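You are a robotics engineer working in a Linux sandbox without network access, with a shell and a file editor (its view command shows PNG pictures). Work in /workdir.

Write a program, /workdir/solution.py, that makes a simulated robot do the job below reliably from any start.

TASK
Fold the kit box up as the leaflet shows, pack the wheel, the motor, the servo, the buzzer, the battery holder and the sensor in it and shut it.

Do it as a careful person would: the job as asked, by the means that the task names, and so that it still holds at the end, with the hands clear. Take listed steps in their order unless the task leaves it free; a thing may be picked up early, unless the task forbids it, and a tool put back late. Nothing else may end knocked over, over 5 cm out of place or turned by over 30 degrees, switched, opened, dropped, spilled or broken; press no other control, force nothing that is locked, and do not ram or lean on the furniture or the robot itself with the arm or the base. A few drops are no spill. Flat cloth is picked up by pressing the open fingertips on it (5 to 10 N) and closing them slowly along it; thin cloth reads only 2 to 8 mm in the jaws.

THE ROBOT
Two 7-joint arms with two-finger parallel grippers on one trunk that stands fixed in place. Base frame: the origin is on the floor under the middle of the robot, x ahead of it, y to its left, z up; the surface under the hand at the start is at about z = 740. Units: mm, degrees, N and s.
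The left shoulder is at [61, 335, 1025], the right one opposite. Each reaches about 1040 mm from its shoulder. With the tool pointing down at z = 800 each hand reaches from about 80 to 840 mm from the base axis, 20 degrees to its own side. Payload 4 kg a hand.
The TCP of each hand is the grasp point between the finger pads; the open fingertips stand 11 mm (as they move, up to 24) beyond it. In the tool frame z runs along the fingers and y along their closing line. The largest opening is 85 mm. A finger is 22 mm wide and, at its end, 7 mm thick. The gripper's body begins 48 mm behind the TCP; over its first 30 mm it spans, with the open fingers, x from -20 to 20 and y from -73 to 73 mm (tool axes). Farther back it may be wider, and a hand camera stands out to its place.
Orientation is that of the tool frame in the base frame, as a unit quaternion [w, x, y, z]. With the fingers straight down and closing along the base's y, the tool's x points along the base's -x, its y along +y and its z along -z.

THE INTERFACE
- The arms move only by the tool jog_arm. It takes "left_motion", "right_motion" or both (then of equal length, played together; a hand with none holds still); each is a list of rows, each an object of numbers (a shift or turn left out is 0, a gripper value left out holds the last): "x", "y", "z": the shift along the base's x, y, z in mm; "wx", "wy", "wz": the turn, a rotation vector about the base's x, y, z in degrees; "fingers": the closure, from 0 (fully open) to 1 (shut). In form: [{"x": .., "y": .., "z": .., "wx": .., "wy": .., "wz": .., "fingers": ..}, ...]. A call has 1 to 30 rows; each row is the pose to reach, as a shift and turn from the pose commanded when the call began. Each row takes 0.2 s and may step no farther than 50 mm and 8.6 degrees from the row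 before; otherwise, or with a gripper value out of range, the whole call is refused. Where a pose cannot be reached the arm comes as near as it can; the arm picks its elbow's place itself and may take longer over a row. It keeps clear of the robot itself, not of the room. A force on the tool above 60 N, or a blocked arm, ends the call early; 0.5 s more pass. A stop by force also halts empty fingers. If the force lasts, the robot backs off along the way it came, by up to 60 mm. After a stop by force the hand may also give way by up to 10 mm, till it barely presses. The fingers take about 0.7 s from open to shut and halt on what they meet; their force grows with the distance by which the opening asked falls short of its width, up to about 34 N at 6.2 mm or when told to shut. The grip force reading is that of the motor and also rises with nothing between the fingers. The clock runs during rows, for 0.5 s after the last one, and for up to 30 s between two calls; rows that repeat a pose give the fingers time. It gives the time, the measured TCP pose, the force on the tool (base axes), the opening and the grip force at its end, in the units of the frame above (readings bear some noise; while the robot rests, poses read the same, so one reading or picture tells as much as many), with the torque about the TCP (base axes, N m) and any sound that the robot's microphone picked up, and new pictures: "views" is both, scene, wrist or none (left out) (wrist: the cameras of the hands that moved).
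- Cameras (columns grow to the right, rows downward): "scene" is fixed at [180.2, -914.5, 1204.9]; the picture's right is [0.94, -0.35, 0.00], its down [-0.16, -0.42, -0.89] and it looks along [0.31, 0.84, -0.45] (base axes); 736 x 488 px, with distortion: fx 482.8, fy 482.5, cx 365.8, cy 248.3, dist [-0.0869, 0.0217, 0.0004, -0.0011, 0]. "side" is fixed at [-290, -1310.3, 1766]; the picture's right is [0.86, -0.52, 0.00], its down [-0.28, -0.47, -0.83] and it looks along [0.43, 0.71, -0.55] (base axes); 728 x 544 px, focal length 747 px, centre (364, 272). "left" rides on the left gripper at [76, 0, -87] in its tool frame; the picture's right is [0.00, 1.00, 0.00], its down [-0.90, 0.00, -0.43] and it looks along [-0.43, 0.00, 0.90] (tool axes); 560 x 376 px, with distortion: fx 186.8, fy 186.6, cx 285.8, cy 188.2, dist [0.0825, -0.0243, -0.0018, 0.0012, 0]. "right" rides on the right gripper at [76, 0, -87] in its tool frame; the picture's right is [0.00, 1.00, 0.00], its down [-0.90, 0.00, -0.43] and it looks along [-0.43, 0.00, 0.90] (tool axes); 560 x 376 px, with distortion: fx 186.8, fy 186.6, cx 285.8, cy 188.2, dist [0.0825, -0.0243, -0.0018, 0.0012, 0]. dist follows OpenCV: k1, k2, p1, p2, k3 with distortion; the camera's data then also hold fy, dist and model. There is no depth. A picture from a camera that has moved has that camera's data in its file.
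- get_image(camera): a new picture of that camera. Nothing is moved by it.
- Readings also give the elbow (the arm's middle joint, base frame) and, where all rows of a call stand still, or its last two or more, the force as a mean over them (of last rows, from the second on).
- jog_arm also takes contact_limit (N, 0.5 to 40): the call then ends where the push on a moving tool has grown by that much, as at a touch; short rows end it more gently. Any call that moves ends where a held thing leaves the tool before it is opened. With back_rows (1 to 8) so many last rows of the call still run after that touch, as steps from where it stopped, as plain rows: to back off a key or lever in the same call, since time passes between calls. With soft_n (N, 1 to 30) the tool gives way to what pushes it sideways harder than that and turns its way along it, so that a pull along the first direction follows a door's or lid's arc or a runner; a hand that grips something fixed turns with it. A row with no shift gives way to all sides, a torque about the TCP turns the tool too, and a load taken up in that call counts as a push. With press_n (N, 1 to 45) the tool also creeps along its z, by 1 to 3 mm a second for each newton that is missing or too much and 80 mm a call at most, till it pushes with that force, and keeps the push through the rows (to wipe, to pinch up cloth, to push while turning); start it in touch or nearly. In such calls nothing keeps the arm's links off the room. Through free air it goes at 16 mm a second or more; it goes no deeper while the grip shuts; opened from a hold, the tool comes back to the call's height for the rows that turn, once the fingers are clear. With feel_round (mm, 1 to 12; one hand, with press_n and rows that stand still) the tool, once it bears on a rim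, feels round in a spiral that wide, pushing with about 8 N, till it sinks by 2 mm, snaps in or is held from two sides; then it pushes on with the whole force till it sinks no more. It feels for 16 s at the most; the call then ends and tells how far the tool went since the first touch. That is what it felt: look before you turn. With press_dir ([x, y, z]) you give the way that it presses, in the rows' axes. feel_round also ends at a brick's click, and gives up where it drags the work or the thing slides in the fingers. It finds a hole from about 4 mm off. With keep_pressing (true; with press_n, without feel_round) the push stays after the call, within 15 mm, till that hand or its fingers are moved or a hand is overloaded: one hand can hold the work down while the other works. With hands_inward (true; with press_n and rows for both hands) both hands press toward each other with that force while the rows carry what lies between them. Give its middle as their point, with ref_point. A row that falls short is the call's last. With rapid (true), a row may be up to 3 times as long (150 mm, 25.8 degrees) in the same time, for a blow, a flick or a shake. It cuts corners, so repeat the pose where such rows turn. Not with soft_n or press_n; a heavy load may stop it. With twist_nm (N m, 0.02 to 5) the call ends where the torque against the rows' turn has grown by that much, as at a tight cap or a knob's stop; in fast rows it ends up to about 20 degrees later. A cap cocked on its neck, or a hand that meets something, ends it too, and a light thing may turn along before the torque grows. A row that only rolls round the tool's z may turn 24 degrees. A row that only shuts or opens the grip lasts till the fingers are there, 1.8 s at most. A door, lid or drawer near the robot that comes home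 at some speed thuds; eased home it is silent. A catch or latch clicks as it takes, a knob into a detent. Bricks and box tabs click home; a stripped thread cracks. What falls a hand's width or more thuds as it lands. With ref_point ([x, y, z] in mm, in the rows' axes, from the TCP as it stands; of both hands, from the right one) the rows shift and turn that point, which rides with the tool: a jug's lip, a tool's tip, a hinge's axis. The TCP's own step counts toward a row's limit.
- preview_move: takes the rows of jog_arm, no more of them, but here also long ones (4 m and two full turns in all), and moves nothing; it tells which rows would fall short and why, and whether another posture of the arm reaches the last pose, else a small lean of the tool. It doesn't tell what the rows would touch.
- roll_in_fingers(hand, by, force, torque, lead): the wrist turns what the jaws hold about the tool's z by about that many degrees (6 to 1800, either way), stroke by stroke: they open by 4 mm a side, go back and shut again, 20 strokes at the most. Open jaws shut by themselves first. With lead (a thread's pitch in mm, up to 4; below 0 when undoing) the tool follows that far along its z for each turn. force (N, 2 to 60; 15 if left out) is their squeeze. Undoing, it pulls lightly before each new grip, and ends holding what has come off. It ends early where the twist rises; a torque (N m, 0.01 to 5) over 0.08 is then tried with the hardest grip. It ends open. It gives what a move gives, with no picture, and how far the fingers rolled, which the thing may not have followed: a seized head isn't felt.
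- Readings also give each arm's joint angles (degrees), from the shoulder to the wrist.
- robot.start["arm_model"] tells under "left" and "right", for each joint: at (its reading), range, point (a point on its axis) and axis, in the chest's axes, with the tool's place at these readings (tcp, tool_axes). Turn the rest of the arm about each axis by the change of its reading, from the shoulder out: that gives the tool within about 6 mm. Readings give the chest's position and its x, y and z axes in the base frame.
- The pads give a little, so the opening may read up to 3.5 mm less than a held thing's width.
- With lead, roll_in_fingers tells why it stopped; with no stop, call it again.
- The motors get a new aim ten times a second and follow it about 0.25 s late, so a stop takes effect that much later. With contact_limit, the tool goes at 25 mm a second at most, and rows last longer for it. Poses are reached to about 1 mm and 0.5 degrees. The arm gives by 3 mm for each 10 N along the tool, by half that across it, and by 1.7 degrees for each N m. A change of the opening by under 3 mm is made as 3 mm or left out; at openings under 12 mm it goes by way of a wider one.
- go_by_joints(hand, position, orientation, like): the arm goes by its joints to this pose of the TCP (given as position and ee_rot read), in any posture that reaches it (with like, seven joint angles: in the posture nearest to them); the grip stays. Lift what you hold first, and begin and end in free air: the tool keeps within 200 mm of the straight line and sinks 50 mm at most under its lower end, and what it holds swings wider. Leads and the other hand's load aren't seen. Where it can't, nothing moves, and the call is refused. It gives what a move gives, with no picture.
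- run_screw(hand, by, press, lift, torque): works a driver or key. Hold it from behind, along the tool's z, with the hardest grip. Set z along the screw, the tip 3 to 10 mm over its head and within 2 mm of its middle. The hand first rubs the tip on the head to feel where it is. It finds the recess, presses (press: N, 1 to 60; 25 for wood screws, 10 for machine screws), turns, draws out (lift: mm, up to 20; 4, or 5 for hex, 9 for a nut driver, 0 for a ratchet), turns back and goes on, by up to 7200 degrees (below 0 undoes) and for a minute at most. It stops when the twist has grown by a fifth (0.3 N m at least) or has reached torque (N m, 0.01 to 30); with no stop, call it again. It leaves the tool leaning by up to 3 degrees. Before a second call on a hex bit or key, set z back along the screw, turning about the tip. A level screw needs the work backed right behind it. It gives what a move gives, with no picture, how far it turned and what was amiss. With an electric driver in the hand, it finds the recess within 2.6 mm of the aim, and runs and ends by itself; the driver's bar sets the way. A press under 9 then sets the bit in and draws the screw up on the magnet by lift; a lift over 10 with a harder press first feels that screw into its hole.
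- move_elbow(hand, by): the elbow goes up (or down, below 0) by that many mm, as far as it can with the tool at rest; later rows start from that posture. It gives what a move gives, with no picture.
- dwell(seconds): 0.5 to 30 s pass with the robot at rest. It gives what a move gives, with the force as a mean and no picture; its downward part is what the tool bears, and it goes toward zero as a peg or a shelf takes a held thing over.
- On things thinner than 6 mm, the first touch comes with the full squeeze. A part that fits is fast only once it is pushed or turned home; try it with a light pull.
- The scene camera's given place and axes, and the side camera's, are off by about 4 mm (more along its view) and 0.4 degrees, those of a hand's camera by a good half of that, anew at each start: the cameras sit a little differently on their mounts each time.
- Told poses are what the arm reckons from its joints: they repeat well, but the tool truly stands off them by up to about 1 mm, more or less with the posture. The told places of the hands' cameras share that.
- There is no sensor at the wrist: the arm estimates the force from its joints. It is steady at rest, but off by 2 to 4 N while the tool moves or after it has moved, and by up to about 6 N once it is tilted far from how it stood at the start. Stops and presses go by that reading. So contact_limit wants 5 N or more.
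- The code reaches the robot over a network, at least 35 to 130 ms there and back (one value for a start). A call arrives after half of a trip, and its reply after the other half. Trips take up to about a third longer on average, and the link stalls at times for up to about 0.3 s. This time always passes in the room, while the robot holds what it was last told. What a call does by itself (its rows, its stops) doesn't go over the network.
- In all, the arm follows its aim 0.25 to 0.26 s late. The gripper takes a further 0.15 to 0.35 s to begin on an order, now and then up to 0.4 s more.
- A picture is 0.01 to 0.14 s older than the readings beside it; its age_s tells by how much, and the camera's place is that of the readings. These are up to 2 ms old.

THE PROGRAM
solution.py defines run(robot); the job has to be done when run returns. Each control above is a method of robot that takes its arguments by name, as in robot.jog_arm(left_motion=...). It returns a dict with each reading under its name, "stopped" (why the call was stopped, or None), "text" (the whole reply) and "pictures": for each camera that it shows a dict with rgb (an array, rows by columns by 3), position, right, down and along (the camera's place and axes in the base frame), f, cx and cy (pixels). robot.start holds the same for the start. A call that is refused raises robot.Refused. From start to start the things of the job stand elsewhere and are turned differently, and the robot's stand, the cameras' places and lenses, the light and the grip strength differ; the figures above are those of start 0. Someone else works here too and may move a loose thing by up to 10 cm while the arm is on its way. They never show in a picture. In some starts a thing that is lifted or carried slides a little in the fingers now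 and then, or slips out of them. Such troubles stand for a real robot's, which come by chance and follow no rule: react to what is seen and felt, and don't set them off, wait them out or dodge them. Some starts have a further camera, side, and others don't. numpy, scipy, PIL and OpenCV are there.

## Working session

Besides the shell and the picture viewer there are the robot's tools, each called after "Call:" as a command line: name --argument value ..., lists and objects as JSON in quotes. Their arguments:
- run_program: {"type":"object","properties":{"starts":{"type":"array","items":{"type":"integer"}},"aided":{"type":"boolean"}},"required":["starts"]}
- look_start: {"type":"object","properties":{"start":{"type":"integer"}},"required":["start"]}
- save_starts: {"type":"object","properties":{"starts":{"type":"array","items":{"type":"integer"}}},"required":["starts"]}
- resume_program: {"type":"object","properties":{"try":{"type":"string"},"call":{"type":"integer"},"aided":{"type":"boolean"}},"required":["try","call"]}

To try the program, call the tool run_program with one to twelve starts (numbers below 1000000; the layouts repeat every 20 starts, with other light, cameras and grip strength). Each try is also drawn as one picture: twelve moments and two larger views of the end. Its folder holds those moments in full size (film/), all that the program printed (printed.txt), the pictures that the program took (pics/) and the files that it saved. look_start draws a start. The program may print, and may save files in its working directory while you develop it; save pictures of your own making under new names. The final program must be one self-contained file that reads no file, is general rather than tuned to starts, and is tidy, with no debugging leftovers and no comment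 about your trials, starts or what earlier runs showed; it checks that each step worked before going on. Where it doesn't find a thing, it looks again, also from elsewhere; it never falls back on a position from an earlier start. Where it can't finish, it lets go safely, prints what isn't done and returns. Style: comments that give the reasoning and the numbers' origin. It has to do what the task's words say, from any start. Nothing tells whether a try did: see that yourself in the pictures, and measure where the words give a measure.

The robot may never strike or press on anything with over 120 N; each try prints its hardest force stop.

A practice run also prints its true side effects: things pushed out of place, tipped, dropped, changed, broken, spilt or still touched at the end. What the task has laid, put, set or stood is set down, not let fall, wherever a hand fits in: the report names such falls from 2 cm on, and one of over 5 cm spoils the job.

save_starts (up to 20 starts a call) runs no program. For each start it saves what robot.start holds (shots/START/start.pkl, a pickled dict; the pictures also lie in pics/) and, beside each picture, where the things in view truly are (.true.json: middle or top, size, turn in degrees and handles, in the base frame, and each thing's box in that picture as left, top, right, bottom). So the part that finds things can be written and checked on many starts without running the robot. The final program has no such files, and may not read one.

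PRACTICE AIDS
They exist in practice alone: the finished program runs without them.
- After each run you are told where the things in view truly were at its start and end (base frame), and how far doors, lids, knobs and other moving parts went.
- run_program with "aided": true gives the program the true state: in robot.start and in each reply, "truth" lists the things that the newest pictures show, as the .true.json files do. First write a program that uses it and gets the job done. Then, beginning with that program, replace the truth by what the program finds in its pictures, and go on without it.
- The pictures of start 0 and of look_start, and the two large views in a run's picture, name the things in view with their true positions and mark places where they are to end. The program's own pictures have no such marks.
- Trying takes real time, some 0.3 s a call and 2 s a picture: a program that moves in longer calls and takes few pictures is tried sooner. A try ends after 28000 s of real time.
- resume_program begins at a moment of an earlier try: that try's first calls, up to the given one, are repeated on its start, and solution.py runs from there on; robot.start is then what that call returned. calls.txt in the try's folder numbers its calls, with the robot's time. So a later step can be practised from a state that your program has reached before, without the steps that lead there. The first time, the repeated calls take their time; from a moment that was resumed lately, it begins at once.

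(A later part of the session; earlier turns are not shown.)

```bash
cd /workdir && cat src/c_see.py
```

```text
# ---------------------------------------------------------------------------- seeing the box

class View:
    """One picture, with the two measures that the box's edges are found by."""

    def __init__(self, camera, picture):
        self.camera, self.picture = camera, picture
        self.rgb = cv2.GaussianBlur(np.asarray(picture["rgb"], np.float32), (0, 0), 0.6)
        total = self.rgb.sum(2)
        # Brown card is much redder than the grey table, in shade as in light.
        self.brown = (self.rgb[..., 0] - self.rgb[..., 2]) / (total + 20)
        self.light = np.log(total + 20)

    def mounted(self, mount):
        """The camera's place and axes, corrected by a turn and a shift in its own axes."""
        axes = np.array([self.picture[k] for k in ("right", "down", "along")], float).T
        return vec(*self.picture["position"]) + axes @ mount[3:], axes @ from_rotvec(mount[:3])

    def project(self, points, mount):
        """Pixels of base-frame points; those outside the lens model's range lie far off."""
        eye, axes = self.mounted(mount)
        pic, p = self.picture, (points - eye) @ axes
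        depth = np.maximum(p[..., 2], 1)
        x, y = p[..., 0] / depth, p[..., 1] / depth
        r2 = x * x + y * y
        k1, k2, p1, p2, k3 = pic.get("dist", np.zeros(5))
        scale = 1 + k1 * r2 + k2 * r2 ** 2 + k3 * r2 ** 3
        u = pic["f"] * (x * scale + 2 * p1 * x * y + p2 * (r2 + 2 * x * x)) + pic["cx"]
        v = pic.get("fy", pic["f"]) * (y * scale + p1 * (r2 + 2 * y * y) + 2 * p2 * x * y)
        return np.where((r2 < 3.3)[..., None], np.stack([u, v + pic["cy"]], -1), -1e4)

    def holds(self, pixels, border=3):
        rows, columns = self.light.shape
        return ((pixels > border) & (pixels < vec(columns, rows) - 1 - border)).all(-1)


def sample(image, pixels):
    pixels = pixels.astype(np.float32)
    return cv2.remap(image, pixels[..., 0], pixels[..., 1], cv2.INTER_LINEAR,
                     borderMode=cv2.BORDER_REPLICATE)


DARK = np.log(150)  # on the scale of View.light
OUTLINE, CREASE, OVERLAP = range(3)  # card against the room, a flat crease, card against card


class Edges:
    """Those edge samples of a box in a supposed state that one view ought to show."""

    def __init__(self, box, view, mount, panels=None):
        frames, (eye, _) = box.frames(), view.mounted(mount)
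        names = list(PANELS)
        keep = np.isin(EDGE_PANEL, [names.index(name) for name in panels or names])
        self.view, self.panel, self.local = view, EDGE_PANEL[keep], EDGE_POINT[keep]
        r = np.array([r for r, _ in frames.values()])[self.panel]
        along, out = (np.einsum("nij,nj->ni", r, d[keep]) for d in (EDGE_ALONG, EDGE_OUT))
        ray = self.place(frames) - eye
        aside = unit(np.cross(along, ray))
        aside *= np.sign((aside * out).sum(1))[:, None]
        flat = np.array([abs(box.values.get(name, 0)) < 12 for name in names])[self.panel]
        crease = EDGE_IS_HINGE[keep] & flat & ((ray * r[:, :, 2]).sum(1) < 0)
        # Of a cut edge's two arrises, the one farther out in the picture bounds the card.
        face = np.where(crease, 1, np.sign((aside * r[:, :, 2]).sum(1)))
        self.local = self.local + np.outer(face, HALF * EZ)
        points = self.place(frames)
        distance = np.linalg.norm(points - eye, axis=1)
        pixel = distance[:, None] / view.picture["f"]
        seen = first_hit(frames, eye, points - 0.5 * aside) > distance - 8
        behind = np.minimum(*(first_hit(frames, eye, points + k * pixel * aside) for k in (1, 5)))
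        self.kind = np.where(crease, CREASE, np.where(np.isinf(behind), OUTLINE, OVERLAP))
        self.pixels = view.project(points, mount)
        tangent = unit(view.project(points + along, mount) - self.pixels + 1e-9)
        normal = tangent[:, ::-1] * vec(1, -1)
        outward = view.project(points + aside, mount) - self.pixels
        self.normal = normal * np.sign((normal * outward).sum(1))[:, None]
        # The fingers are black, and so is card in their shade: next to black, nothing can be told.
        beside = self.pixels[:, None] + vec(-3, 3)[:, None] * self.normal[:, None]
        lit = sample(view.light, beside).min(1) > DARK
        self.select(seen & lit & view.holds(self.pixels) & (crease | (behind > distance + 12)))

    def select(self, keep):
        for key in ("panel", "local", "kind", "pixels", "normal"):
            setattr(self, key, getattr(self, key)[keep])

    def place(self, frames):
        r, t = (np.array(part)[self.panel] for part in zip(*frames.values()))
        return np.einsum("nij,nj->ni", r, self.local) + t

    def responses(self, reach):
        """How much the picture looks like each edge, at every half pixel within reach.

        About 1 for a clear edge.
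        """
        steps = np.arange(-2 * reach - 6, 2 * reach + 7) / 2
        line = self.pixels[:, None] + steps[:, None] * self.normal[:, None]
        tangent = (self.normal[:, ::-1] * vec(1, -1))[:, None]
        brown, light = (np.mean([sample(image, line + k * tangent) for k in (-2, -1, 0, 1, 2)], 0)
                        for image in (self.view.brown, self.view.light))

        def at(profile, k):
            return profile[:, 6 + k:profile.shape[1] - 6 + k]
        by_kind = [(at(brown, -2) - at(brown, 2)) / 0.07,
                   (np.minimum(at(light, -6), at(light, 6))
                    - (at(light, -1) + at(light, 0) + at(light, 1)) / 3) / 0.04,
                   abs(at(light, -2) - at(light, 2)) / 0.10]
        card = at(brown, -6) > 0.10
        unhidden = np.minimum(at(light, -6), at(light, 6)) > DARK
        return np.choose(self.kind[:, None], by_kind) * (card & unhidden)

    def match(self, reach):
        """Keeps the samples whose edge is found, and moves their pixels onto it."""
        if not len(self.kind):
            return
        response = self.responses(reach)
        steps = np.arange(-2 * reach, 2 * reach + 1) / 2
        best = (response * (1 - 0.4 * (steps / reach) ** 2)).argmax(1).clip(1, len(steps) - 2)
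        a, b, c = (response[np.arange(len(best)), best + k] for k in (-1, 0, 1))
        peak = steps[best] + ((a - c) / np.minimum(a - 2 * b + c, -1e-6) / 4).clip(-0.5, 0.5)
        self.pixels = self.pixels + peak[:, None] * self.normal
        self.select((b > 0.5) & (np.minimum(a, c) > 0) & (b > 0.9 * np.maximum(a, c)))


def fit_box(box, views, mounts, free, reaches=(8, 5, 3, 2, 2), calibrate=()):
    """Fits the box's edges to the views by reweighted least squares.

    `free` gives each value that may change with how far it may be off; the mounts of the cameras
    in `calibrate` are fitted too.  Returns the box, the mounts and the share of outline found.
    """
    keys = list(free)
    # By the task's figures a hand camera sits off by about 0.25 degrees and 2.5 mm.
    spread = np.concatenate([list(free.values())] + [[0.3] * 3 + [3.0] * 3] * len(calibrate))
    prior = np.concatenate([[box[key] for key in keys]] + [np.zeros(6)] * len(calibrate))
    x = np.concatenate([prior[:len(keys)]] + [mounts[camera] for camera in calibrate])

    def unpack(x):
        fitted = dict(zip(calibrate, x[len(keys):].reshape(-1, 6)))
        return box.changed(dict(zip(keys, x))), {**mounts, **fitted}

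    def misses(x, edges):
        state, mount = unpack(x)
        frames = state.frames()
        return np.concatenate([((e.view.project(e.place(frames), mount[e.view.camera]) - e.pixels)
                                * e.normal).sum(1) for e in edges])

    for reach in reaches:
        state, mount = unpack(x)
        edges = [Edges(state, view, mount[view.camera]) for view in views]
        expected = sum((e.kind != OVERLAP).sum() for e in edges)
        for e in edges:
            e.match(reach)
        kinds = np.concatenate([e.kind for e in edges])
        miss = misses(x, edges)
        slope = np.array([(misses(x + d, edges) - miss) * 100 for d in np.eye(len(x)) / 100]).T
        step = np.zeros(len(x))
        for scale in np.geomspace(reach, max(0.7, reach / 4), 6):
            # Neighbouring samples err alike, so each counts as good to 1 px (2 px on card).
            weight = np.where(kinds == OVERLAP, 0.25, 1) / (1 + ((miss + slope @ step) / scale) ** 2) ** 2
            step = -np.linalg.solve(slope.T * weight @ slope + np.diag(spread ** -2.0),
                                    slope.T @ (weight * miss) + (x - prior) / spread ** 2)
        x = x + step
    found = ((abs(miss + slope @ step) < 1.2) & (kinds != OVERLAP)).sum()
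    return (*unpack(x), found / max(expected, 1))


def family(name):
    """A panel and all that hangs on it."""
    return [name] + [kin for child in HINGES if PANELS[child][0] == name for kin in family(child)]


def likeness(box, views, mounts, panels=None, reach=1):
    """Edges that show count for a supposed state of the box, and missing ones against it."""
    total = 0.0
    for view in views:
        edges = Edges(box, view, mounts[view.camera], panels)
        if len(edges.kind):
            response = edges.responses(reach)
            told = (response != 0).any(1) | (edges.kind != OVERLAP)
            total += (response.max(1).clip(0, 1) - 0.5)[told].sum()
    return total


def outline_found(box, view, mount, panels):
    """The share of these panels' outline against the room that the view shows where supposed."""
    edges = Edges(box, view, mount, panels)
    edges.select(edges.kind == OUTLINE)
    return (edges.responses(2).max(1) > 0.5).mean() if len(edges.kind) else 0.0


def search_near(box, views, mounts, span):
    """The likeliest place of a box that has shifted by up to `span` and turned a little."""
    shifts = np.arange(-span, span + 1, 10)
    places = [box.changed({"x": box["x"] + x, "y": box["y"] + y, "yaw": box["yaw"] + yaw})
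              for x in shifts for y in shifts for yaw in (-6, -3, 0, 3, 6)]
    return max(places, key=lambda place: likeness(place, views, mounts, reach=5))


# A map of the table: the base-frame x and y of cells 4 mm wide.
CELL = 4.0
MAP_X, MAP_Y = np.meshgrid(np.arange(0, 1000, CELL), np.arange(-800, 600, CELL))


def brown_map(views, mounts):
    """For each cell, from -1 (bare table) to 1 (card or wood); 0 where it isn't seen."""
    cells = np.stack([MAP_X, MAP_Y, np.full(MAP_X.shape, TABLE + 2 * HALF)], -1)
    votes = np.zeros(MAP_X.shape, np.float32)
    for view in views:
        pixels = view.project(cells, mounts[view.camera])
        brown = sample(view.brown, pixels)
        seen = view.holds(pixels) & (sample(view.light, pixels) > np.log(120))
        # The table and the card are the two commonest colours: part them half way.
        middle = np.mean(np.percentile(brown[seen], [25, 92]))
        votes += np.tanh((brown - middle) / 0.03) * seen
    return votes.clip(-1, 1)


def blank_shape(yaw, middle, size):
    """The flat blank drawn in cells, with the middle of its floor at `middle`."""
    shape = np.zeros(size, np.uint8)
    for *_, outline in PANELS.values():
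        corners = turned(np.array(outline), yaw) / CELL + middle
        cv2.fillPoly(shape, [np.round(corners).astype(np.int32)], 1)
    return shape


def find_blank(views, mounts):
    """Roughly finds the flat blank: a brown patch of its shape, with a margin that isn't brown."""
    votes, square = brown_map(views, mounts), np.ones((11, 11), np.uint8)
    best = (-np.inf, None)
    for yaw in np.arange(-45, 46, 2.0):
        shape = blank_shape(yaw, 110, (221, 221))
        rim = 2.0 * shape - 0.7 * cv2.erode(shape, square) - cv2.dilate(shape, square)
        score = cv2.filter2D(votes, -1, rim, borderType=cv2.BORDER_CONSTANT)
        if score.max() > best[0]:
            cell = np.unravel_index(score.argmax(), score.shape)
            best = (score.max(), Box(MAP_X[cell], MAP_Y[cell], yaw))
    return best[1]


def board_edge(box, views, mounts, x):
    """The y at which the parts' board begins, in the lane of the front fingers at this x."""
    middle = vec(box["x"] - MAP_X[0, 0], box["y"] - MAP_Y[0, 0]) / CELL
    blank = cv2.dilate(blank_shape(box["yaw"], middle, MAP_X.shape), np.ones((5, 5), np.uint8))
    wood = ndimage.binary_opening((brown_map(views, mounts) > 0.3) & (blank == 0), np.ones((2, 2)))
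    lane = wood & (abs(MAP_X - x) < 90) & (MAP_Y > box["y"] + 100)
    return MAP_Y[lane].min() if lane.any() else np.inf
```

```bash
cd /workdir && cat src/f_fold.py
```

```text
# ---------------------------------------------------------------------------- poses on the box

def outward(angle):
    """The way a back panel runs that stands `angle` degrees up from flat."""
    return vec(0, -cos(angle), sin(angle))


def inward(angle):
    """The normal of that panel's inner face."""
    return vec(0, sin(angle), cos(angle))


def on_lid(back, lid, way, off=0.0):
    """The point `way` up the lid's middle and `off` to its inside, at these hinge angles."""
    return (vec(0, -91.5, HALF) + WALL * outward(back) + way * outward(back + lid)
            + off * inward(back + lid))


def forward(angle):
    """The way a front panel runs that stands `angle` degrees up from flat."""
    return vec(0, cos(angle), sin(angle))


def on_front(front, top, inner, way, off=0.0):
    """The point `way` down the inner wall and `off` to its outside; angles are from flat."""
    return (vec(0, 91.5, HALF) + WALL * forward(front) + 6.5 * forward(top)
            + way * forward(inner) + off * forward(inner - 90))


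def jaws(first, second):
    """Both fingertips' inner edges at two points of the YZ plane, the camera to the far side."""
    y = unit(second - first)
    return tips((first + second) / 2, axes_from(y, np.cross(EX, y)), np.linalg.norm(second - first))


def astride_lid(lid, way=60):
    """One fingertip behind the upright back wall, the other `way` up the lid at this angle."""
    return jaws(on_lid(90, lid, way, -HALF), vec(0, -94.5, 44))


def tucking(y, z):
    """The upper corners of the open fingertips at this place before the flap.

    Leaning by 48 degrees, the fingers pass between the lid's edge and the wall's top.
    """
    return tips(vec(0, y, z), down(90, -48), OPEN, x=-PAD)


class Rake:
    """Poses of the two fingertips, side by side along a panel's free edge."""

    def __init__(self, foot, out, along, camera_out=False, gap=OPEN):
        self.foot, self.out, self.along, self.gap = foot, out, along, gap
        self.camera = 1 if camera_out else -1

    def at(self, way, z, lean=0.0, other=None):
        """The leading corners `way` out from the foot at height z; the second may be elsewhere."""
        half = (self.gap / 2 + 3.5) * self.along  # to the middle of a 7 mm finger
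        first, second = (self.foot + w * self.out + h * EZ + side
                         for (w, h), side in (((way, z), half), (other or (way, z), -half)))
        y = unit(first - second)
        y = y * np.sign(y @ np.cross(-EZ, self.camera * self.out))
        z = -(cos(lean) * EZ + sin(lean) * self.out)
        return tips((first + second) / 2, axes_from(y, unit(z - y * (y @ z))), self.gap,
                    x=-self.camera * PAD)


# ---------------------------------------------------------------------------- folding

# A crease springs back: bent to a peak and held for 4 s, it rests at about 0.65 (peak - 12).
SET_TIME = 4.0


def rest_angle(peak):
    return 0.65 * (peak - 12)


class Folder:
    """The steps of the leaflet, with the looks that guide and check them."""

    def __init__(self, robot):
        self.arms = Arms(robot)
        self.mounts = dict.fromkeys(HANDS, np.zeros(6))
        self.box = None
        self.first_x = None  # where the blank lay: beyond that, the leaflet may stand
        self.room = None  # where the blank is to be folded

    def move(self, side, *poses, **options):
        return self.arms.move({side: [pose.on(self.box) for pose in poses]}, **options)

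    def travel(self, side, pose):
        self.arms.travel(side, pose.on(self.box))

    # ---- looking

    def view_from(self, side, x, y, z, azimuth):
        self.travel(side, tips(vec(x, y, z), down(azimuth), OPEN))
        return self.arms.view(side)

    def go_aside(self, side):
        """Takes a hand to where it overlooks its end of the box and is out of the other's way."""
        if side == "left":
            y, z, azimuth = (80, 170, 90) if self.box["inner"] > 60 else (160, 150, -90)
        else:
            y, z, azimuth = (-210, 300, 90) if self.box["back"] > 5 else (-150, 150, 90)
        self.travel(side, tips(vec(0, y, z), down(azimuth), OPEN))

    def overview(self, side):
        self.go_aside(side)
        return self.arms.view(side)

    def expect(self, changes):
        self.box = self.box.changed(changes)

    def look(self, views, *hinges, spans=(0, 30, 110)):
        """Finds the box anew with the angles of these hinges, searching ever wider for it.

        Returns the share of its outline that is found: over a half for a true fit, less otherwise.
        """
        springy = ("back", "lid") if self.box["back"] > 5 else ()
        free = {"x": 5, "y": 5, "yaw": 2, **dict.fromkeys(hinges + springy, 10)}
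        best, most = self.box, 0.35
        for span in spans:
            guess = search_near(self.box, views, self.mounts, span) if span else self.box
            box, _, found = fit_box(guess, views, self.mounts, free)
            if found > most:
                best, most = box, found + 0.05
            if found > 0.5:
                break
        self.box = best
        return found

    def folded(self, views, goal, slack=25):
        """Whether these hinges have come to their angles, rather than stopped on the way there."""
        before = {hinge: self.box[hinge] for hinge in goal}
        panels = list({panel for hinge in goal for panel in family(hinge)})
        self.expect(goal)
        self.look(views, *goal, spans=(0,))

        def rating(box):
            return likeness(box, views, self.mounts, panels, 2)
        short = max((self.box.changed({hinge: before[hinge] + k * (goal[hinge] - before[hinge])
                                       for hinge in goal}) for k in np.arange(0, 0.71, 0.05)),
                    key=rating)
        # A panel seen edge on shows little either way; four more edge samples are real evidence.
        if rating(short) > rating(self.box) + 4:
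            self.box = short
        return (self.look(views, *goal) > 0.4
                and all(abs(self.box[hinge] - goal[hinge]) < slack for hinge in goal))

    def lies_at(self, side, x, y):
        self.look([self.overview(side)])
        return np.hypot(self.box["x"] - x, self.box["y"] - y) < 35 and abs(self.box["yaw"]) < 15

    # ---- finding the blank and making room for the work

    def find(self):
        """Finds the blank from where the right hand starts, or else from elsewhere."""
        place = {"x": 10, "y": 10, "yaw": 3}
        for lookout in (None, (450, -200), (400, -420), (450, 0)):
            if lookout:
                self.arms.travel("right", tips(vec(*lookout, TABLE + 300), down(90), OPEN))
            views = [self.arms.view("right")]
            self.box = find_blank(views, self.mounts)
            if fit_box(self.box, views, self.mounts, place)[2] < 0.3:
                continue
            # Views from three sides also tell how the camera sits on its mount.
            views += [self.view_from("right", 0, y, 160, azimuth)
                      for y, azimuth in ((-60, -50), (-130, 20), (-30, 120))]
            box, mounts, found = fit_box(self.box, views, self.mounts, place, calibrate=["right"])
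            if found > 0.6:
                self.box, self.mounts, self.first_x = box, mounts, box["x"]
                # The front fingers need 255 mm before the box's middle, the left arm y below -140.
                board = board_edge(box, views, mounts, min(self.first_x + 35, 450))
                self.room = min(self.first_x - 30, 450), min(board - 255, -140)
                return
        raise GiveUp("the flat box isn't to be seen")

    def aim_left_camera(self):
        """Tells how the left camera sits on its mount, from the blank as the right one saw it."""
        self.look([self.view_from("right", 0, -230, 160, 90)])
        views = [self.view_from("left", x, 110, 160, azimuth) for x, azimuth in ((40, -150), (-10, 0))]
        _, self.mounts, _ = fit_box(self.box, views, self.mounts, {"x": 0.5, "y": 0.5, "yaw": 0.1},
                                    calibrate=["left"])

    def make_room(self):
        """Slides the blank square to the robot, and clear of the parts' board and the leaflet."""
        goal = self.box.changed({"x": self.room[0], "y": self.room[1], "yaw": 0})
        touch = {"left": tips(vec(0, 55, 2 * HALF + 5), down(0, -25)),
                 "right": tips(vec(0, -260, 2 * HALF + 5), down(0, 25))}
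        for side in ("right", "left"):
            self.travel(side, touch[side].raised(100))
        self.arms.move({side: [pose.on(self.box)] for side, pose in touch.items()})
        self.arms.slide({side: pose.on(goal) for side, pose in touch.items()})
        self.box = goal
        for side in HANDS:
            self.arms.lift(side, 60)

    def draw_out(self):
        """Slides the box out with the holding hand: its near side is too close to the shoulder."""
        shift = min(self.first_x + 35, 460) - self.box["x"]
        if shift > 15:
            self.arms.let_go("left", 0)
            self.arms.slide({"left": self.arms.aim["left"].shifted(shift * EX)})
            self.expect({"x": self.box["x"] + shift})
            self.arms.lift("left", 70)

    def wing_room(self):
        """Where the right hand reaches both wings without folding its elbow to the end."""
        return min(self.first_x + 65, 455), -195

    def shift_box(self):
        """Takes the box by its locked front wall and slides it to where the wings are turned."""
        self.release()
        grip = tips(vec(0, 88.3, 25), down(0))
        self.travel("left", grip.opened(50).raised(80))
        self.move("left", grip.opened(50))
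        self.move("left", grip)
        self.expect(dict(zip(("x", "y", "yaw"), (*self.wing_room(), 0))))
        self.move("left", grip, step=15, twist=2)
        self.move("left", grip.opened(40))
        self.move("left", grip.opened(40).raised(80))

    # ---- holding the box while the other hand works

    def release(self):
        for side in list(self.arms.holding):
            self.arms.let_go(side, 100)
            self.go_aside(side)

    def pin(self, side, pose, force):
        """Has this hand take over, and press the box down at this pose."""
        self.release()
        self.look([self.overview(side)])
        self.travel(side, pose.raised(90))
        self.move(side, pose.raised(8))
        self.arms.hold(side, force)
        if self.arms.pose(side).position[2] < pose.on(self.box).position[2] - 8:
            raise Mishap("the holding fingers have slipped off")

    def hold_floor(self, side, y, tilt):
        """Pins the floor with shut fingers, leaning away from where the other hand works."""
        if side not in self.arms.holding:
            self.pin(side, tips(vec(0, y, 2 * HALF), down(0, tilt)), 35)
            self.look([self.overview("left" if side == "right" else "right")])

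    def hold_front(self, tilt, force):
        """Pins the locked front wall with the open left fingers, leaning away from the lid."""
        self.pin("left", tips(vec(0, 88.5, 56), down(90, -tilt), OPEN, x=PAD), force)

    def get_under(self, side, rake, edge, squeeze, rise):
        """Gets both fingertips under an edge that lies flat on the table.

        One finger presses against the edge and lifts it by friction, the other slips in beneath,
        and the first then follows.
        """
        low, near, far = -0.5, edge - squeeze, edge - squeeze + 5
        self.move(side, rake.at(edge + 5, 90, other=(edge + 10, 90)),
                  rake.at(edge + 5, 8, other=(edge + 10, 8)))
        self.move(side, rake.at(edge + 4, low, other=(edge + 9, low)),
                  rake.at(near, low, other=(far, low)), step=5)
        self.move(side, rake.at(near, rise, other=(far, low)),
                  *(rake.at(*first, other=(near, low))
                    for first in ((near, rise), (far, rise), (far, low), (near, low))), step=2.7)

    # ---- steps 2 and 3: sides and ears

    def fold_side(self, s):
        self.hold_floor("left", 55, -35)
        if s < 0:
            self.draw_out()
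            self.hold_floor("left", 55, -35)
        self.travel("right", tips(vec(s * 150, -20, 130), down(0), OPEN))
        self.raise_side(s)
        self.crease_side(s)

    def raise_side(self, s):
        width = 52.5
        self.arms.ease("left", -4 * s * self.box.axes[:, 0])
        rake = Rake(vec(s * 96.5, -20, 0), s * EX, EY, camera_out=s > 0)
        self.get_under("right", rake, width, 7, 9)
        poses = []
        for angle, below, beyond in ((15, 7, 7), (25, 8, 6), (35, 8, 5), (50, 11, 3), (70, 12, 2),
                                     (90, 14, 2)):
            poses.append(rake.at(width * cos(angle) + HALF * sin(angle) - beyond,
                                 HALF + width * sin(angle) - HALF * cos(angle) - below))
        self.move("right", *poses, step=6)
        self.move("right", rake.at(width + 3, 22))

    def crease_side(self, s):
        rake = Rake(vec(s * 96.5, -35, 0), s * EX, EY, camera_out=s > 0, gap=0)
        peak = 155 if s < 0 else 163

        def arc(angle):
            return rake.at(42.5 * cos(angle) + HALF * sin(angle),
                           HALF + 42.5 * sin(angle) - HALF * cos(angle))
        self.move("right", rake.at(55.5, 22), rake.at(37.5, 24),
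                  *map(arc, np.linspace(90, peak, 7)), step=12)
        self.arms.wait(SET_TIME + 1)
        self.move("right", *map(arc, np.linspace(peak - 15, 80, 5)), rake.at(42.5, 35),
                  rake.at(52.5, 100), step=25)
        # Pressed on the flat ends of the blank meanwhile, the ears are left bent outward.
        self.expect({("ear", s, -1): -12, ("ear", s, 1): -12})

    def ear_pose(self, s, e, angle, gap):
        """The fingers over an ear's end from above, the ear being turned in by `angle`."""
        way = vec(-s * sin(angle), e * cos(angle), 0)
        azimuth = 90 * e + s * e * angle + (180 if s > 0 else 0)
        return tips(vec(s * 97, e * 88, 22) + 46 * way, down(azimuth), gap)

    def turn_ear_in(self, s, e, peak=148):
        side, now = "left" if e > 0 else "right", self.box["ear", s, e]
        self.hold_floor(*(("right", -50, 35) if e > 0 else ("left", 55, -35)))
        start = self.ear_pose(s, e, now, 50)
        self.travel(side, start.raised(80))
        self.move(side, start)
        self.move(side, start.opened(0))
        self.move(side, *(self.ear_pose(s, e, a, 0) for a in np.linspace(now, peak, 9)))
        self.arms.wait(SET_TIME)
        self.move(side, *(self.ear_pose(s, e, a, 0) for a in np.linspace(peak, 88, 4)))
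        free = self.ear_pose(s, e, 88, 25)
        self.move(side, free)
        self.move(side, free.raised(90))

    # ---- steps 4 to 6: the front wall and its roll

    def raise_front(self):
        self.hold_floor("right", -50, 35)
        rake = Rake(vec(0, 0, 0), EY, EX)
        self.travel("left", rake.at(210, 110))
        self.get_under("left", rake, 203, 5, 12)
        poses = []
        for front, bend in ((6, 8.5), (12, 17), (20, 24), (30, 33), (42, 43)):
            _, y, z = on_front(front, front + bend / 2, front + bend, 51, HALF)
            poses.append(rake.at(y - 3, z - 11, lean=front / 2))
        self.move("left", *poses, rake.at(110, 62, 25), rake.at(97, 42, 25), rake.at(92, 40, 25),
                  step=8)
        self.arms.wait(SET_TIME)
        self.move("left", rake.at(150, 40, 25), rake.at(190, 70, 25), rake.at(190, 130, 25), step=20)

    def crease_roll(self):
        """Grips the inner wall up to the wall top and bends both over, away from the ears."""
        def grip(front, bend, gap, way=0):
            inner = front + bend
            return Pose(on_front(front, inner, inner, 20.7 + way), down(0, inner - 90), gap)
        self.hold_floor("right", -50, 35)
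        self.travel("left", grip(50, 0, 42, 90))
        self.move("left", grip(50, 0, 42))
        self.move("left", grip(50, 0, 0))
        self.move("left", *(grip(front, bend, 0) for front, bend in (
            (48, 15), (45, 30), (40, 50), (30, 75), (20, 95), (15, 108))), step=10, twist=4)
        self.arms.wait(SET_TIME)
        self.move("left", grip(25, 60, 0), step=10, twist=4)
        self.move("left", grip(25, 60, 34))
        self.move("left", grip(25, 60, 34, 80))

    def roll_front(self):
        """Pushes the wall upright, rolls the inner wall over the ears and pinches it home."""
        def push(front, bend, way, tilt, top, into):
            # The finger's back thickens from 7 to 13 mm; its most forward corner does the pushing.
            inner, y = front + bend, forward(180 - tilt)
            corners = (0 * y, 7 * y, 13 * y - 6 * np.cross(EX, y))
            lead = max(-corner @ forward(inner - 90) for corner in corners)
            return on_front(front, front + top, inner, way, HALF + lead - into)

        def leaning(point):
            return jaws(point - 50 * forward(135), point)

        def pinch(gap, z):
            return jaws(vec(0, 93, z), vec(0, 93 - gap, z))
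        self.hold_floor("right", -50, 35)
        self.travel("left", leaning(vec(0, 190, 130)))
        self.move("left", leaning(vec(0, 185, 60)))
        self.move("left", *(leaning(push(front, bend, 35, 45, bend - 6, 1)) for front, bend in (
            (30, 64), (45, 68), (60, 74), (72, 82), (80, 90))), step=8)
        self.move("left", *(jaws(vec(0, 93.5, z), push(90, bend, 36, 0, 90, 2)) for bend, z in (
            (100, 36), (112, 30), (125, 30), (140, 30))), twist=4)
        self.move("left", pinch(30, 25), pinch(30, 25), step=4)
        for gap, z in ((40, 10), (40, 5), (24, 5), (18, 5)):
            self.move("left", *[pinch(gap, z)] * 3)
        self.move("left", *[pinch(10, 5).opened(0)] * 6)
        # Wall, ear and inner wall are 9 mm of card; more means that something is caught.
        rolled = self.arms.gap("left") < 12
        self.move("left", pinch(10, 5).opened(34))
        self.move("left", pinch(10, 75).opened(34))
        if rolled:
            self.press_tabs_home()

    def press_tabs_home(self):
        """Presses on the wall's top, in the middle and else over each tab, till both have clicked."""
        for x in (0, -45, 45):
            if self.arms.clicks < 2:
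                self.move("left", tips(vec(x, 86, 75), down(0)))
                self.move("left", *[tips(vec(x, 86, z), down(0))
                                    for z in (56, 53, 50, 47, 44) for _ in range(5)])
                self.move("left", tips(vec(x, 86, 75), down(0)))

    def front_locked(self):
        self.arms.lift("left", 40)
        if self.arms.clicks >= 2:
            # The roll draws the sides square by their ears.
            self.expect({hinge: 90 for s in (-1, 1) for hinge in family(("side", s))})
        return (self.folded([self.view_from("left", 0, 150, 170, 0)],
                            {"front": 90, "top": 90, "inner": 90}, 15) and self.arms.clicks >= 2)

    # ---- steps 7 and 8: back wall, wings and flap

    def raise_back(self):
        """Stands the back wall up and creases the lid's hinge by bending it over the box."""
        rake = Rake(vec(0, 0, 0), -EY, EX)

        def at_end(angle, lean, below, beyond):
            end = vec(0, -91.5, HALF) + 269 * outward(angle)
            _, y, z = end - below * inward(-lean) - beyond * outward(-lean)
            return rake.at(-y, z, lean)

        def on_back(lid, way, lean):
            _, y, z = on_lid(90, lid, way, -HALF)
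            return rake.at(-y, z, lean)
        self.hold_front(35, 30)
        self.look([self.view_from("right", 0, -220, 170, 90)])
        self.travel("right", rake.at(368, 110))
        self.get_under("right", rake, 361, 5, 12)
        self.move("right", *(at_end(*row) for row in (
            (3, 5, 10, 4), (6, 15, 11, 3), (10, 25, 13, 2), (20, 25, 15, 1), (35, 25, 18, 0),
            (50, 20, 20, 0), (65, 15, 22, 0), (80, 10, 22, 0))), step=12)
        over = [on_back(*row) for row in ((0, 190, 10), (15, 185, 20), (30, 165, 28),
                                          (45, 140, 28), (58, 125, 25))]
        self.move("right", *over, step=15)
        self.arms.wait(SET_TIME)
        self.move("right", *over[-2::-1], *(at_end(angle, 10, 22, 0) for angle in (80, 70, 60)),
                  at_end(60, 10, -40, -30), step=35)
        self.arms.lift("right", 50)

    def lid_stands(self):
        return self.folded([self.view_from("right", 0, -210, 300, 90)], {"back": 44, "lid": 27}, 20)

    def fold_wing(self, s):
        self.hold_floor("left", 20, -10)
        if self.box["wing", s] < 45:
            self.turn_wing(s)
            self.look([self.overview("right")], ("wing", s))
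        self.pinch_wing(s)

    def wing_frame(self, s):
        """A wing's hinge at the lid's foot, with the ways outward, inward and up the lid."""
        back, lid = self.box["back"], self.box["lid"]
        return on_lid(back, lid, 0) + s * 92 * EX, s * EX, inward(back + lid), outward(back + lid)

    def turn_wing(self, s, peak=125):
        """Grips a wing from above and turns it in, as far as the hand clears the lid."""
        foot, out, inside, up = self.wing_frame(s)
        tilt = 0 if s > 0 else 8

        def grip(angle, gap, way=0):
            radial = cos(angle) * out + sin(angle) * inside
            z = -(cos(tilt) * up + sin(tilt) * radial)
            x = s * (cos(tilt) * radial - sin(tilt) * up)
            return Pose(foot + 29 * radial + (131 + way) * up - tip_depth(0) * z,
                        axes_from(np.cross(z, x), z), gap)
        self.travel("right", grip(0, OPEN, 90))
        self.move("right", grip(0, OPEN))
        self.move("right", grip(0, 0))
        self.move("right", *(grip(angle, 0) for angle in np.linspace(0, peak, 6)), step=15)
        self.arms.wait(SET_TIME)
        rest = rest_angle(peak)
        self.move("right", grip(100, 0), grip(rest, 0))
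        self.move("right", grip(rest, 25))
        self.move("right", grip(rest, 25, 100))
        self.expect({("wing", s): 70})

    def pinch_wing(self, s, peak=160):
        """Squeezes a wing against the lid, so that it rests square and will enter the box."""
        foot, out, inside, up = self.wing_frame(s)

        def astride(p, q, clear, way=131):
            # The farther in the fingers are, the more they lean, to keep the palm off the flap.
            lean = np.interp(p, [-35, 26], [26, 10])
            z, x = -(cos(lean) * up + sin(lean) * out), cos(lean) * out - sin(lean) * up
            gap = q + HALF + clear
            return tips(foot + p * out + (q - gap / 2) * inside + way * up,
                        axes_from(np.cross(z, -x), z), gap, x=PAD)

        def squeezed(angle):
            return astride(36 * cos(angle) + HALF * sin(angle), 36 * sin(angle) - HALF * cos(angle), 0)
        self.travel("right", astride(28, 28, 12, 225))
        self.move("right", astride(28, 28, 12))
        for pose in (astride(5, 28, 10), astride(-8, 28, 2), squeezed(128), squeezed(145),
                     squeezed(peak)):
            self.move("right", pose, step=10)
        self.arms.wait(SET_TIME)
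        self.move("right", squeezed(128), astride(-5, 32, 5), astride(22, 32, 12),
                  astride(22, 32, 12, 230), step=20)

    def turn_flap(self):
        """Grips the flap and bends it in, lowering the lid so that the hand stays upright."""
        def grip(back, lid, flap, gap, way=0):
            angle = back + lid + flap
            return Pose(on_lid(back, lid, LID) + (42 + way) * outward(angle),
                        down(0, 90 - angle), gap)
        self.hold_floor("left", 20, -10)
        now = self.box["back"], self.box["lid"], max(self.box["flap"], 0)
        self.travel("right", grip(*now, OPEN, 60))
        self.move("right", grip(*now, OPEN, -5))
        self.move("right", grip(*now, 0))
        self.move("right", grip(35, 28, 30, 0), grip(22, 26, 70, 0), grip(10, 22, 106, 0),
                  step=20, twist=6)
        self.arms.wait(SET_TIME)
        self.move("right", grip(25, 26, 80, 0), grip(44, 28, 60, 0), step=20, twist=5)
        self.arms.wait(2)
        self.move("right", grip(30, 28, 60, 0))
        self.move("right", grip(30, 28, 60, 51))
        self.move("right", grip(30, 28, 60, 51, 70))
        self.expect({"back": 16, "lid": 25})

    # ---- step 9: the lid

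    def behind_lid(self, z):
        return tips(vec(0, -360, z), axes_from(-inward(60), -outward(60)), y=-13)

    def shut_lid(self):
        self.travel("right", self.behind_lid(240))
        if self.box["back"] < 70:
            self.swing_lid_over()
        else:
            self.travel("left", tucking(125, 170))
            self.move("right", astride_lid(66).shifted(vec(0, -30, 80)),
                      astride_lid(66).shifted(vec(0, -15, 0)))
        for _ in range(TRIES):
            self.tuck_flap()
            if self.press_lid():
                break
        self.move("right", astride_lid(88, 66).shifted(vec(0, -4, 6)),
                  astride_lid(88, 66).shifted(vec(0, -30, 80)))

    def swing_lid_over(self):
        """Pushes lid and back wall up from behind, and ends with a finger on each."""
        def finger(point, slope, gap=0.0, corner=(0, 0)):
            """The leading finger's corner (out from its pad, back from its tip) at a point."""
            axes = axes_from(-inward(slope), -outward(slope))
            return tips(point, axes, gap, y=-gap / 2 - corner[0]).backed(-corner[1])

        def under_edge(angle, slope, deep):
            return finger(vec(0, -91.5, HALF) + 220 * outward(angle), slope, 0, (13, deep))

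        def push(back, lid, way, slope, gap=0.0):
            meet = back + lid - slope
            corner = max(((0, 0), (7, 0), (13, 6)), key=lambda c: c[0] * cos(meet) - c[1] * sin(meet))
            return finger(on_lid(back, lid, way, -HALF), slope, gap, corner)
        self.hold_front(48, 25)
        self.move("right", self.behind_lid(30), under_edge(10, 60, 15))
        self.move("right", *(under_edge(angle, slope, 18) for angle, slope in (
            (25, 60), (40, 60), (55, 60), (70, 58), (85, 55))),
            push(60, 38, 120, 52), push(62, 36, 45, 50), step=20)
        for row in ((75, 32, 45, 52), (90, 30, 45, 58), (90, 42, 50, 62), (90, 50, 55, 66, 40),
                    (90, 62, 60, 68, 80)):
            self.move("right", push(*row), step=10)
        self.move("right", astride_lid(66), step=10)
        self.arms.let_go("left", 0)
        self.move("left", tucking(125, 80))

    def tuck_flap(self):
        """Holds the flap bent 15 degrees past square while the lid brings its edge into the box.

        Bent just square, the edge would come down on the wall's top.
        """
        self.move("left", tucking(125, 125))
        self.move("right", astride_lid(72), step=10)
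        self.move("left", tucking(100, 103), tucking(68, 92), step=6)
        for y, z, lid in ((71, 77, 84), (76, 75, 88)):
            self.arms.move({"left": [tucking(y, z).on(self.box)],
                            "right": [astride_lid(lid).on(self.box)]}, step=3)
        self.move("left", tucking(115, 95))
        self.move("right", astride_lid(88, 66), step=3)

    def press_lid(self):
        """Presses the lid home; that takes about 3 N, unless the flap is caught."""
        def on_top(z):
            return tips(vec(0, 72, z), down(90, -25), OPEN, x=PAD)
        self.move("left", tucking(115, 115), on_top(110))
        home = self.arms.feel_down("left", on_top(54).on(self.box), 14) < 6
        self.arms.wait(1)
        self.move("left", on_top(130))
        return home

    def is_shut(self):
        """A lid that stands up hides the far side's top edge, one that lies back the back wall's."""
        self.travel("right", self.behind_lid(240))
        view = self.view_from("left", -90, -20, 170, 90)
        self.expect({"back": 88, "lid": 92, "flap": 87})
        shut, *_ = fit_box(self.box, [view], self.mounts, {"x": 5, "y": 5, "yaw": 2})
        if all(outline_found(shut, view, self.mounts["left"], panels) > 0.7
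               for panels in ([("side", 1)], ["back", "lid"])):
            return True
        self.box = max((self.box.changed({"back": back, "lid": lid})
                        for back in range(16, 89, 4) for lid in range(24, 85, 4)),
                       key=lambda box: likeness(box, [view], self.mounts, reach=2))
        self.look([view], spans=(0,))
        return False
```

```bash
cd /workdir && cat src/e_arm.py src/g_run.py
```

```text
# ---------------------------------------------------------------------------- the hands

OPEN = 85.0  # the widest opening
PAD = 11.0  # half a finger's width


class Mishap(Exception):
    """A move was refused, or ended by a force; with the hands freed, the step may be tried again."""


class Pose:
    """The TCP's place, the tool's axes and the opening of the fingers."""

    def __init__(self, position, axes, gap):
        self.position, self.axes, self.gap = position, axes, gap

    def shifted(self, shift):
        return Pose(self.position + shift, self.axes, self.gap)

    def raised(self, height):
        return self.shifted(height * EZ)

    def backed(self, way):
        return self.shifted(-way * self.axes[:, 2])

    def opened(self, gap):
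        return Pose(self.position, self.axes, gap)

    def on(self, box):
        """This pose of the box frame, in the base frame."""
        return Pose(box.origin + box.axes @ self.position, box.axes @ self.axes, self.gap)


def tip_depth(gap):
    """How far the fingertips stand beyond the TCP: they swing on 57 mm links as they close."""
    return 24.2 - 57.15 * (cos(5.8) - np.sqrt(1 - (gap / 2 / 57.15 - sin(5.8)) ** 2))


def tips(point, axes, gap=0.0, x=0.0, y=0.0):
    """The pose that puts the spot (x, y) of the plane of the fingertips at a point."""
    return Pose(point - axes @ vec(x, y, tip_depth(gap)), axes, gap)


def down(azimuth, tilt=0.0):
    """Tool axes pointing down, the camera towards `azimuth`, then tilted to point towards +Y."""
    return turn(EX, tilt) @ turn(EZ, azimuth) @ np.diag([1.0, -1, -1])


def axes_from(y, z):
    return np.column_stack([np.cross(y, z), y, z])


class Kinematics:
    """An arm's joints, from the model that the robot gives at the start."""

    def __init__(self, start, side):
        model = start["arm_model"][side]
        chest, origin = np.array(start["chest axes"]).T, vec(*start["chest position"])
        self.zero, self.limits = vec(*model["at"]), np.array(model["range"], float)
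        self.points = np.array(model["point"]) @ chest.T + origin
        self.axes = unit(np.array(model["axis"]) @ chest.T)
        self.tcp = chest @ model["tcp"] + origin
        self.tool = Rotation.from_matrix(chest @ np.array(model["tool_axes"]).T).as_matrix()

    def forward(self, joints):
        """The TCP's place and axes, and a point on each joint's axis with that axis."""
        r, t, points, axes = np.eye(3), np.zeros(3), [], []
        for point, axis, angle in zip(self.points, self.axes, joints - self.zero):
            points.append(r @ point + t)
            axes.append(r @ axis)
            step = turn(axis, angle)
            r, t = r @ step, t + r @ (point - step @ point)
        return r @ self.tcp + t, r @ self.tool, np.array(points), np.array(axes)

    def posture(self, pose):
        """Joints for a pose with the elbow up, and how many degrees they keep from their ends."""
        joints = vec(30, 40, 0, 90, 0, 50, 0)
        for count in range(80):
            position, tool, points, axes = self.forward(joints)
            # 300 mm, about a link's length, counts as much as a radian.
            miss = np.r_[(pose.position - position) / 300, np.radians(to_rotvec(pose.axes @ tool.T))]
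            slope = np.vstack([np.cross(axes, position - points).T / 300, axes.T])
            inverse = slope.T @ np.linalg.inv(slope @ slope.T + 1e-4 * np.eye(6))
            elbow_up = -0.3 * np.radians(joints[2]) * np.eye(7)[2] * (count < 60)
            step = inverse @ miss + (np.eye(7) - inverse @ slope) @ elbow_up
            joints = wrap(joints + np.degrees(step) * min(1, 0.3 / (abs(step).max() + 1e-9)))
            if abs(step).max() < 1e-4:
                break
        room = min((joints - self.limits[:, 0]).min(), (self.limits[:, 1] - joints).min())
        return joints, room if np.linalg.norm(miss) < 0.01 else -180.0


class Arms:
    """Moves both hands through poses of the base frame, and keeps their newest readings."""

    def __init__(self, robot):
        self.robot, self.reading, self.clicks = robot, robot.start, 0
        self.kinematics = {side: Kinematics(robot.start, side) for side in HANDS}
        self.aim = {side: self.pose(side) for side in HANDS}
        self.holding = {}  # the force of each hand that holds the box down

    def pose(self, side):
        w, x, y, z = self.reading[side + "_ee_rot"]
        return Pose(vec(*self.reading[side + "_position"]),
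                    Rotation.from_quat([x, y, z, w]).as_matrix(), self.gap(side))

    def gap(self, side):
        return float(self.reading[side + "_finger_gap"])

    def force(self, side):
        return vec(*self.reading[side + "_ft_force"])

    def call(self, control, **arguments):
        try:
            self.reading = control(**arguments)
        except self.robot.Refused as refusal:
            raise Mishap(str(refusal)) from refusal
        self.clicks += str(self.reading.get("heard")).count("click")

    def take_stock(self, side):
        """Rows count from the robot's own aim, which stops and presses shift: start afresh."""
        self.aim[side] = self.pose(side).opened(self.aim[side].gap)

    def move(self, paths, step=45.0, twist=8.0, **options):
        """Plays a list of poses for each hand in `paths`; returns why it stopped, or None."""
        rows = {side: [] for side in paths}
        for goals in zip(*paths.values()):
            starts = [(rows[side] or [self.aim[side]])[-1] for side in paths]
            legs = [(b.position - a.position, to_rotvec(b.axes @ a.axes.T))
                    for a, b in zip(starts, goals)]
            count = 1 + int(max(max(np.linalg.norm(shift) / step, np.linalg.norm(spin) / twist)
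                                for shift, spin in legs))
            for side, a, b, (shift, spin) in zip(paths, starts, goals, legs):
                rows[side] += [Pose(a.position + shift * k, from_rotvec(spin * k) @ a.axes, b.gap)
                               for k in np.arange(1, count + 1) / count]
        while any(rows.values()):
            stopped = self.jog({side: rows[side][:30] for side in rows}, options)
            if stopped and "contact_limit" in options:
                return stopped
            if stopped and "held thing left" in stopped:
                # A panel that slides off the fingers reads as a lost load: go on from that row.
                done = int(re.search(r"row (\d+)", stopped).group(1)) - 1
                return self.move({side: rows[side][done:] for side in rows}, step, twist, **options)
            if stopped:
                raise Mishap(stopped)
            rows = {side: rows[side][30:] for side in rows}
        return None

    def jog(self, batch, options):
        motions = {}
        for side, poses in batch.items():
            aim = self.aim[side]
            motions[side + "_motion"] = [dict(zip(
                ("x", "y", "z", "wx", "wy", "wz", "fingers"),
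                map(float, (*(p.position - aim.position), *to_rotvec(p.axes @ aim.axes.T),
                            np.clip(1 - p.gap / OPEN, 0, 1))))) for p in poses]
        self.call(self.robot.jog_arm, **motions, **options)
        for side, poses in batch.items():
            self.aim[side] = poses[-1]
            short = any(key.startswith(side + " hand out of reach") for key in self.reading)
            if self.reading["stopped"] or short:
                self.take_stock(side)
        return self.reading["stopped"]

    def travel(self, side, pose):
        """Goes through free air by the joints, so that each step begins in a known posture."""
        joints, _ = self.kinematics[side].posture(pose)
        x, y, z, w = map(float, Rotation.from_matrix(pose.axes).as_quat())
        self.call(self.robot.go_by_joints, hand=side, position=pose.position.tolist(),
                  orientation=[w, x, y, z], like=joints.tolist())
        self.take_stock(side)
        if self.reading["stopped"]:
            raise Mishap(self.reading["stopped"])
        self.move({side: [pose]})

    def wait(self, seconds):
        self.call(self.robot.dwell, seconds=seconds)

    def hold(self, side, force, sideways=(0, 0, 0)):
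        """Presses straight down with the fingers, from just above, and keeps pressing."""
        press = dict(press_n=force, keep_pressing=True, press_dir=[0, 0, -1])
        self.holding[side] = force
        self.move({side: [self.aim[side]] * 6}, **press)
        self.ease(side, sideways)

    def ease(self, side, sideways):
        """A tilted tool gives sideways as it presses; shifts it till only `sideways` is felt."""
        press = dict(press_n=self.holding[side], keep_pressing=True, press_dir=[0, 0, -1])
        for _ in range(2):
            # The arm gives about 0.55 mm a newton; a little less keeps this from overshooting.
            shift = 0.45 * (self.force(side) - sideways) * vec(1, 1, 0)
            self.move({side: [self.aim[side].shifted(shift)] * 3}, **press)

    def slide(self, goals):
        """Presses lightly on the card, from just above, draws it along to the goals and lifts off.

        The pads hold better than the table does; under a hard press the card would judder.
        """
        press = dict(press_n=12, press_dir=[0, 0, -1])
        self.move({side: [self.aim[side]] * 8 for side in goals}, keep_pressing=True, **press)
        self.move({side: [goal] * 2 for side, goal in goals.items()}, step=8, twist=1.5, **press)
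        self.move({side: [goal.raised(12), goal.raised(30)] for side, goal in goals.items()})
        for side in goals:
            self.take_stock(side)

    def let_go(self, side, height):
        """Lifts a holding hand, undoing the sideways shift as the load falls: else it drags."""
        spring = 0.6 * self.holding.pop(side)
        aim = self.aim[side]
        shift = (self.pose(side).position - aim.position) * vec(1, 1, 0)
        self.move({side: [aim.raised(spring / 2).shifted(shift * 0.25),
                          aim.raised(spring).shifted(shift * 0.75),
                          aim.raised(spring + 8).shifted(shift)]})
        self.take_stock(side)
        if height:
            self.lift(side, height)

    def lift(self, side, height):
        self.move({side: [self.aim[side].raised(height)]})

    def feel_down(self, side, pose, limit):
        """Lowers the hand to a pose or a touch; returns how far above the pose it ends."""
        self.move({side: [pose]}, step=4, contact_limit=limit)
        return self.pose(side).position[2] - pose.position[2]

    def holds_part(self, side):
        """No part is thinner than 17 mm, and card no thicker than 10."""
        return self.aim[side].gap == 0 and self.gap(side) > 14

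    def free(self, side):
        """Sets down what the hand holds, opens it a little and draws it back along the fingers."""
        if side in self.holding:
            self.let_go(side, 0)
        self.take_stock(side)
        if self.holds_part(side):
            self.feel_down(side, self.aim[side].raised(-100), 6)
        loose = self.aim[side].opened(min(self.gap(side) + 12, OPEN))
        self.move({side: [loose]})
        self.move({side: [loose.backed(80)]}, step=15)

    def view(self, camera):
        return View(camera, self.robot.get_image(camera=camera)["pictures"][camera])


# ---------------------------------------------------------------------------- the job


class Job(Packer):
    def steps(self):
        """Yields each step's name, what does it, and what tells whether it has worked."""
        def seen_from(side, goal, slack=25):
            return lambda: self.folded([self.overview(side)], goal, slack)

        def seen_in_profile(goal):
            return lambda: self.folded([self.view_from("left", 0, 150, 170, 0)], goal)
        sides = {1: "far", -1: "near"}
        yield "finding the box", self.find, lambda: self.room is not None
        yield ("finding the box with the left camera", self.aim_left_camera,
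               lambda: self.look([self.arms.view("left")]) > 0.5)
        yield "making room", self.make_room, lambda: self.lies_at("right", *self.room)
        for s, name in sides.items():
            yield (f"the {name} side", partial(self.fold_side, s),
                   seen_from("right", {("side", s): 86}))
        for e, end, side in ((-1, "back", "right"), (1, "front", "left")):
            for s, name in sides.items():
                yield (f"the {name} {end} ear", partial(self.turn_ear_in, s, e),
                       seen_from(side, {("ear", s, e): 86}))
        yield "the front wall", self.raise_front, seen_in_profile({"front": 48})
        yield "creasing its top", self.crease_roll, seen_in_profile({"front": 30, "top": 53})
        yield "rolling and locking it", self.roll_front, self.front_locked
        yield "the back wall and lid", self.raise_back, self.lid_stands
        yield "moving the box", self.shift_box, lambda: self.lies_at("left", *self.wing_room())
        for s, name in sides.items():
            yield (f"the lid's {name} wing", partial(self.fold_wing, s),
                   seen_from("right", {("wing", s): 91}, 14))
        yield ("the lid's flap", self.turn_flap,
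               lambda: self.folded([self.view_from("right", 0, -240, 280, 0)], {"flap": 60}))
        for part in PARTS:
            yield f"packing the {part.name}", partial(self.pack, part), partial(self.lies_packed, part)
        yield "keeping all six parts in", self.pack_strays, lambda: all(map(self.lies_packed, PARTS))
        yield "shutting the lid", self.shut_lid, self.is_shut

    def free_hands(self):
        """The working hand goes first, so that the box is still held as it draws back."""
        for side in sorted(HANDS, key=lambda side: side in self.arms.holding):
            with suppress(Mishap):
                self.arms.free(side)
            with suppress(Mishap):
                self.arms.lift(side, max(TABLE + 150 - self.arms.aim[side].position[2], 0))

    def do(self, action, check):
        for _ in range(TRIES):
            try:
                action()
            except Mishap as mishap:
                print("Freeing the hands:", mishap)
                self.free_hands()
            with suppress(Mishap):
                if check():
                    return
        raise GiveUp(f"it hasn't worked in {TRIES} tries")


def run(robot):
    job = Job(robot)
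    steps = list(job.steps())
    for index, (name, action, check) in enumerate(steps):
        try:
            job.do(action, check)
        except GiveUp as reason:
            job.free_hands()
            print(f"Stopped at {name}: {reason}.")
            print("Not done:", "; ".join(name for name, *_ in steps[index:]))
            return
    print("The box is folded, packed and shut.")
```

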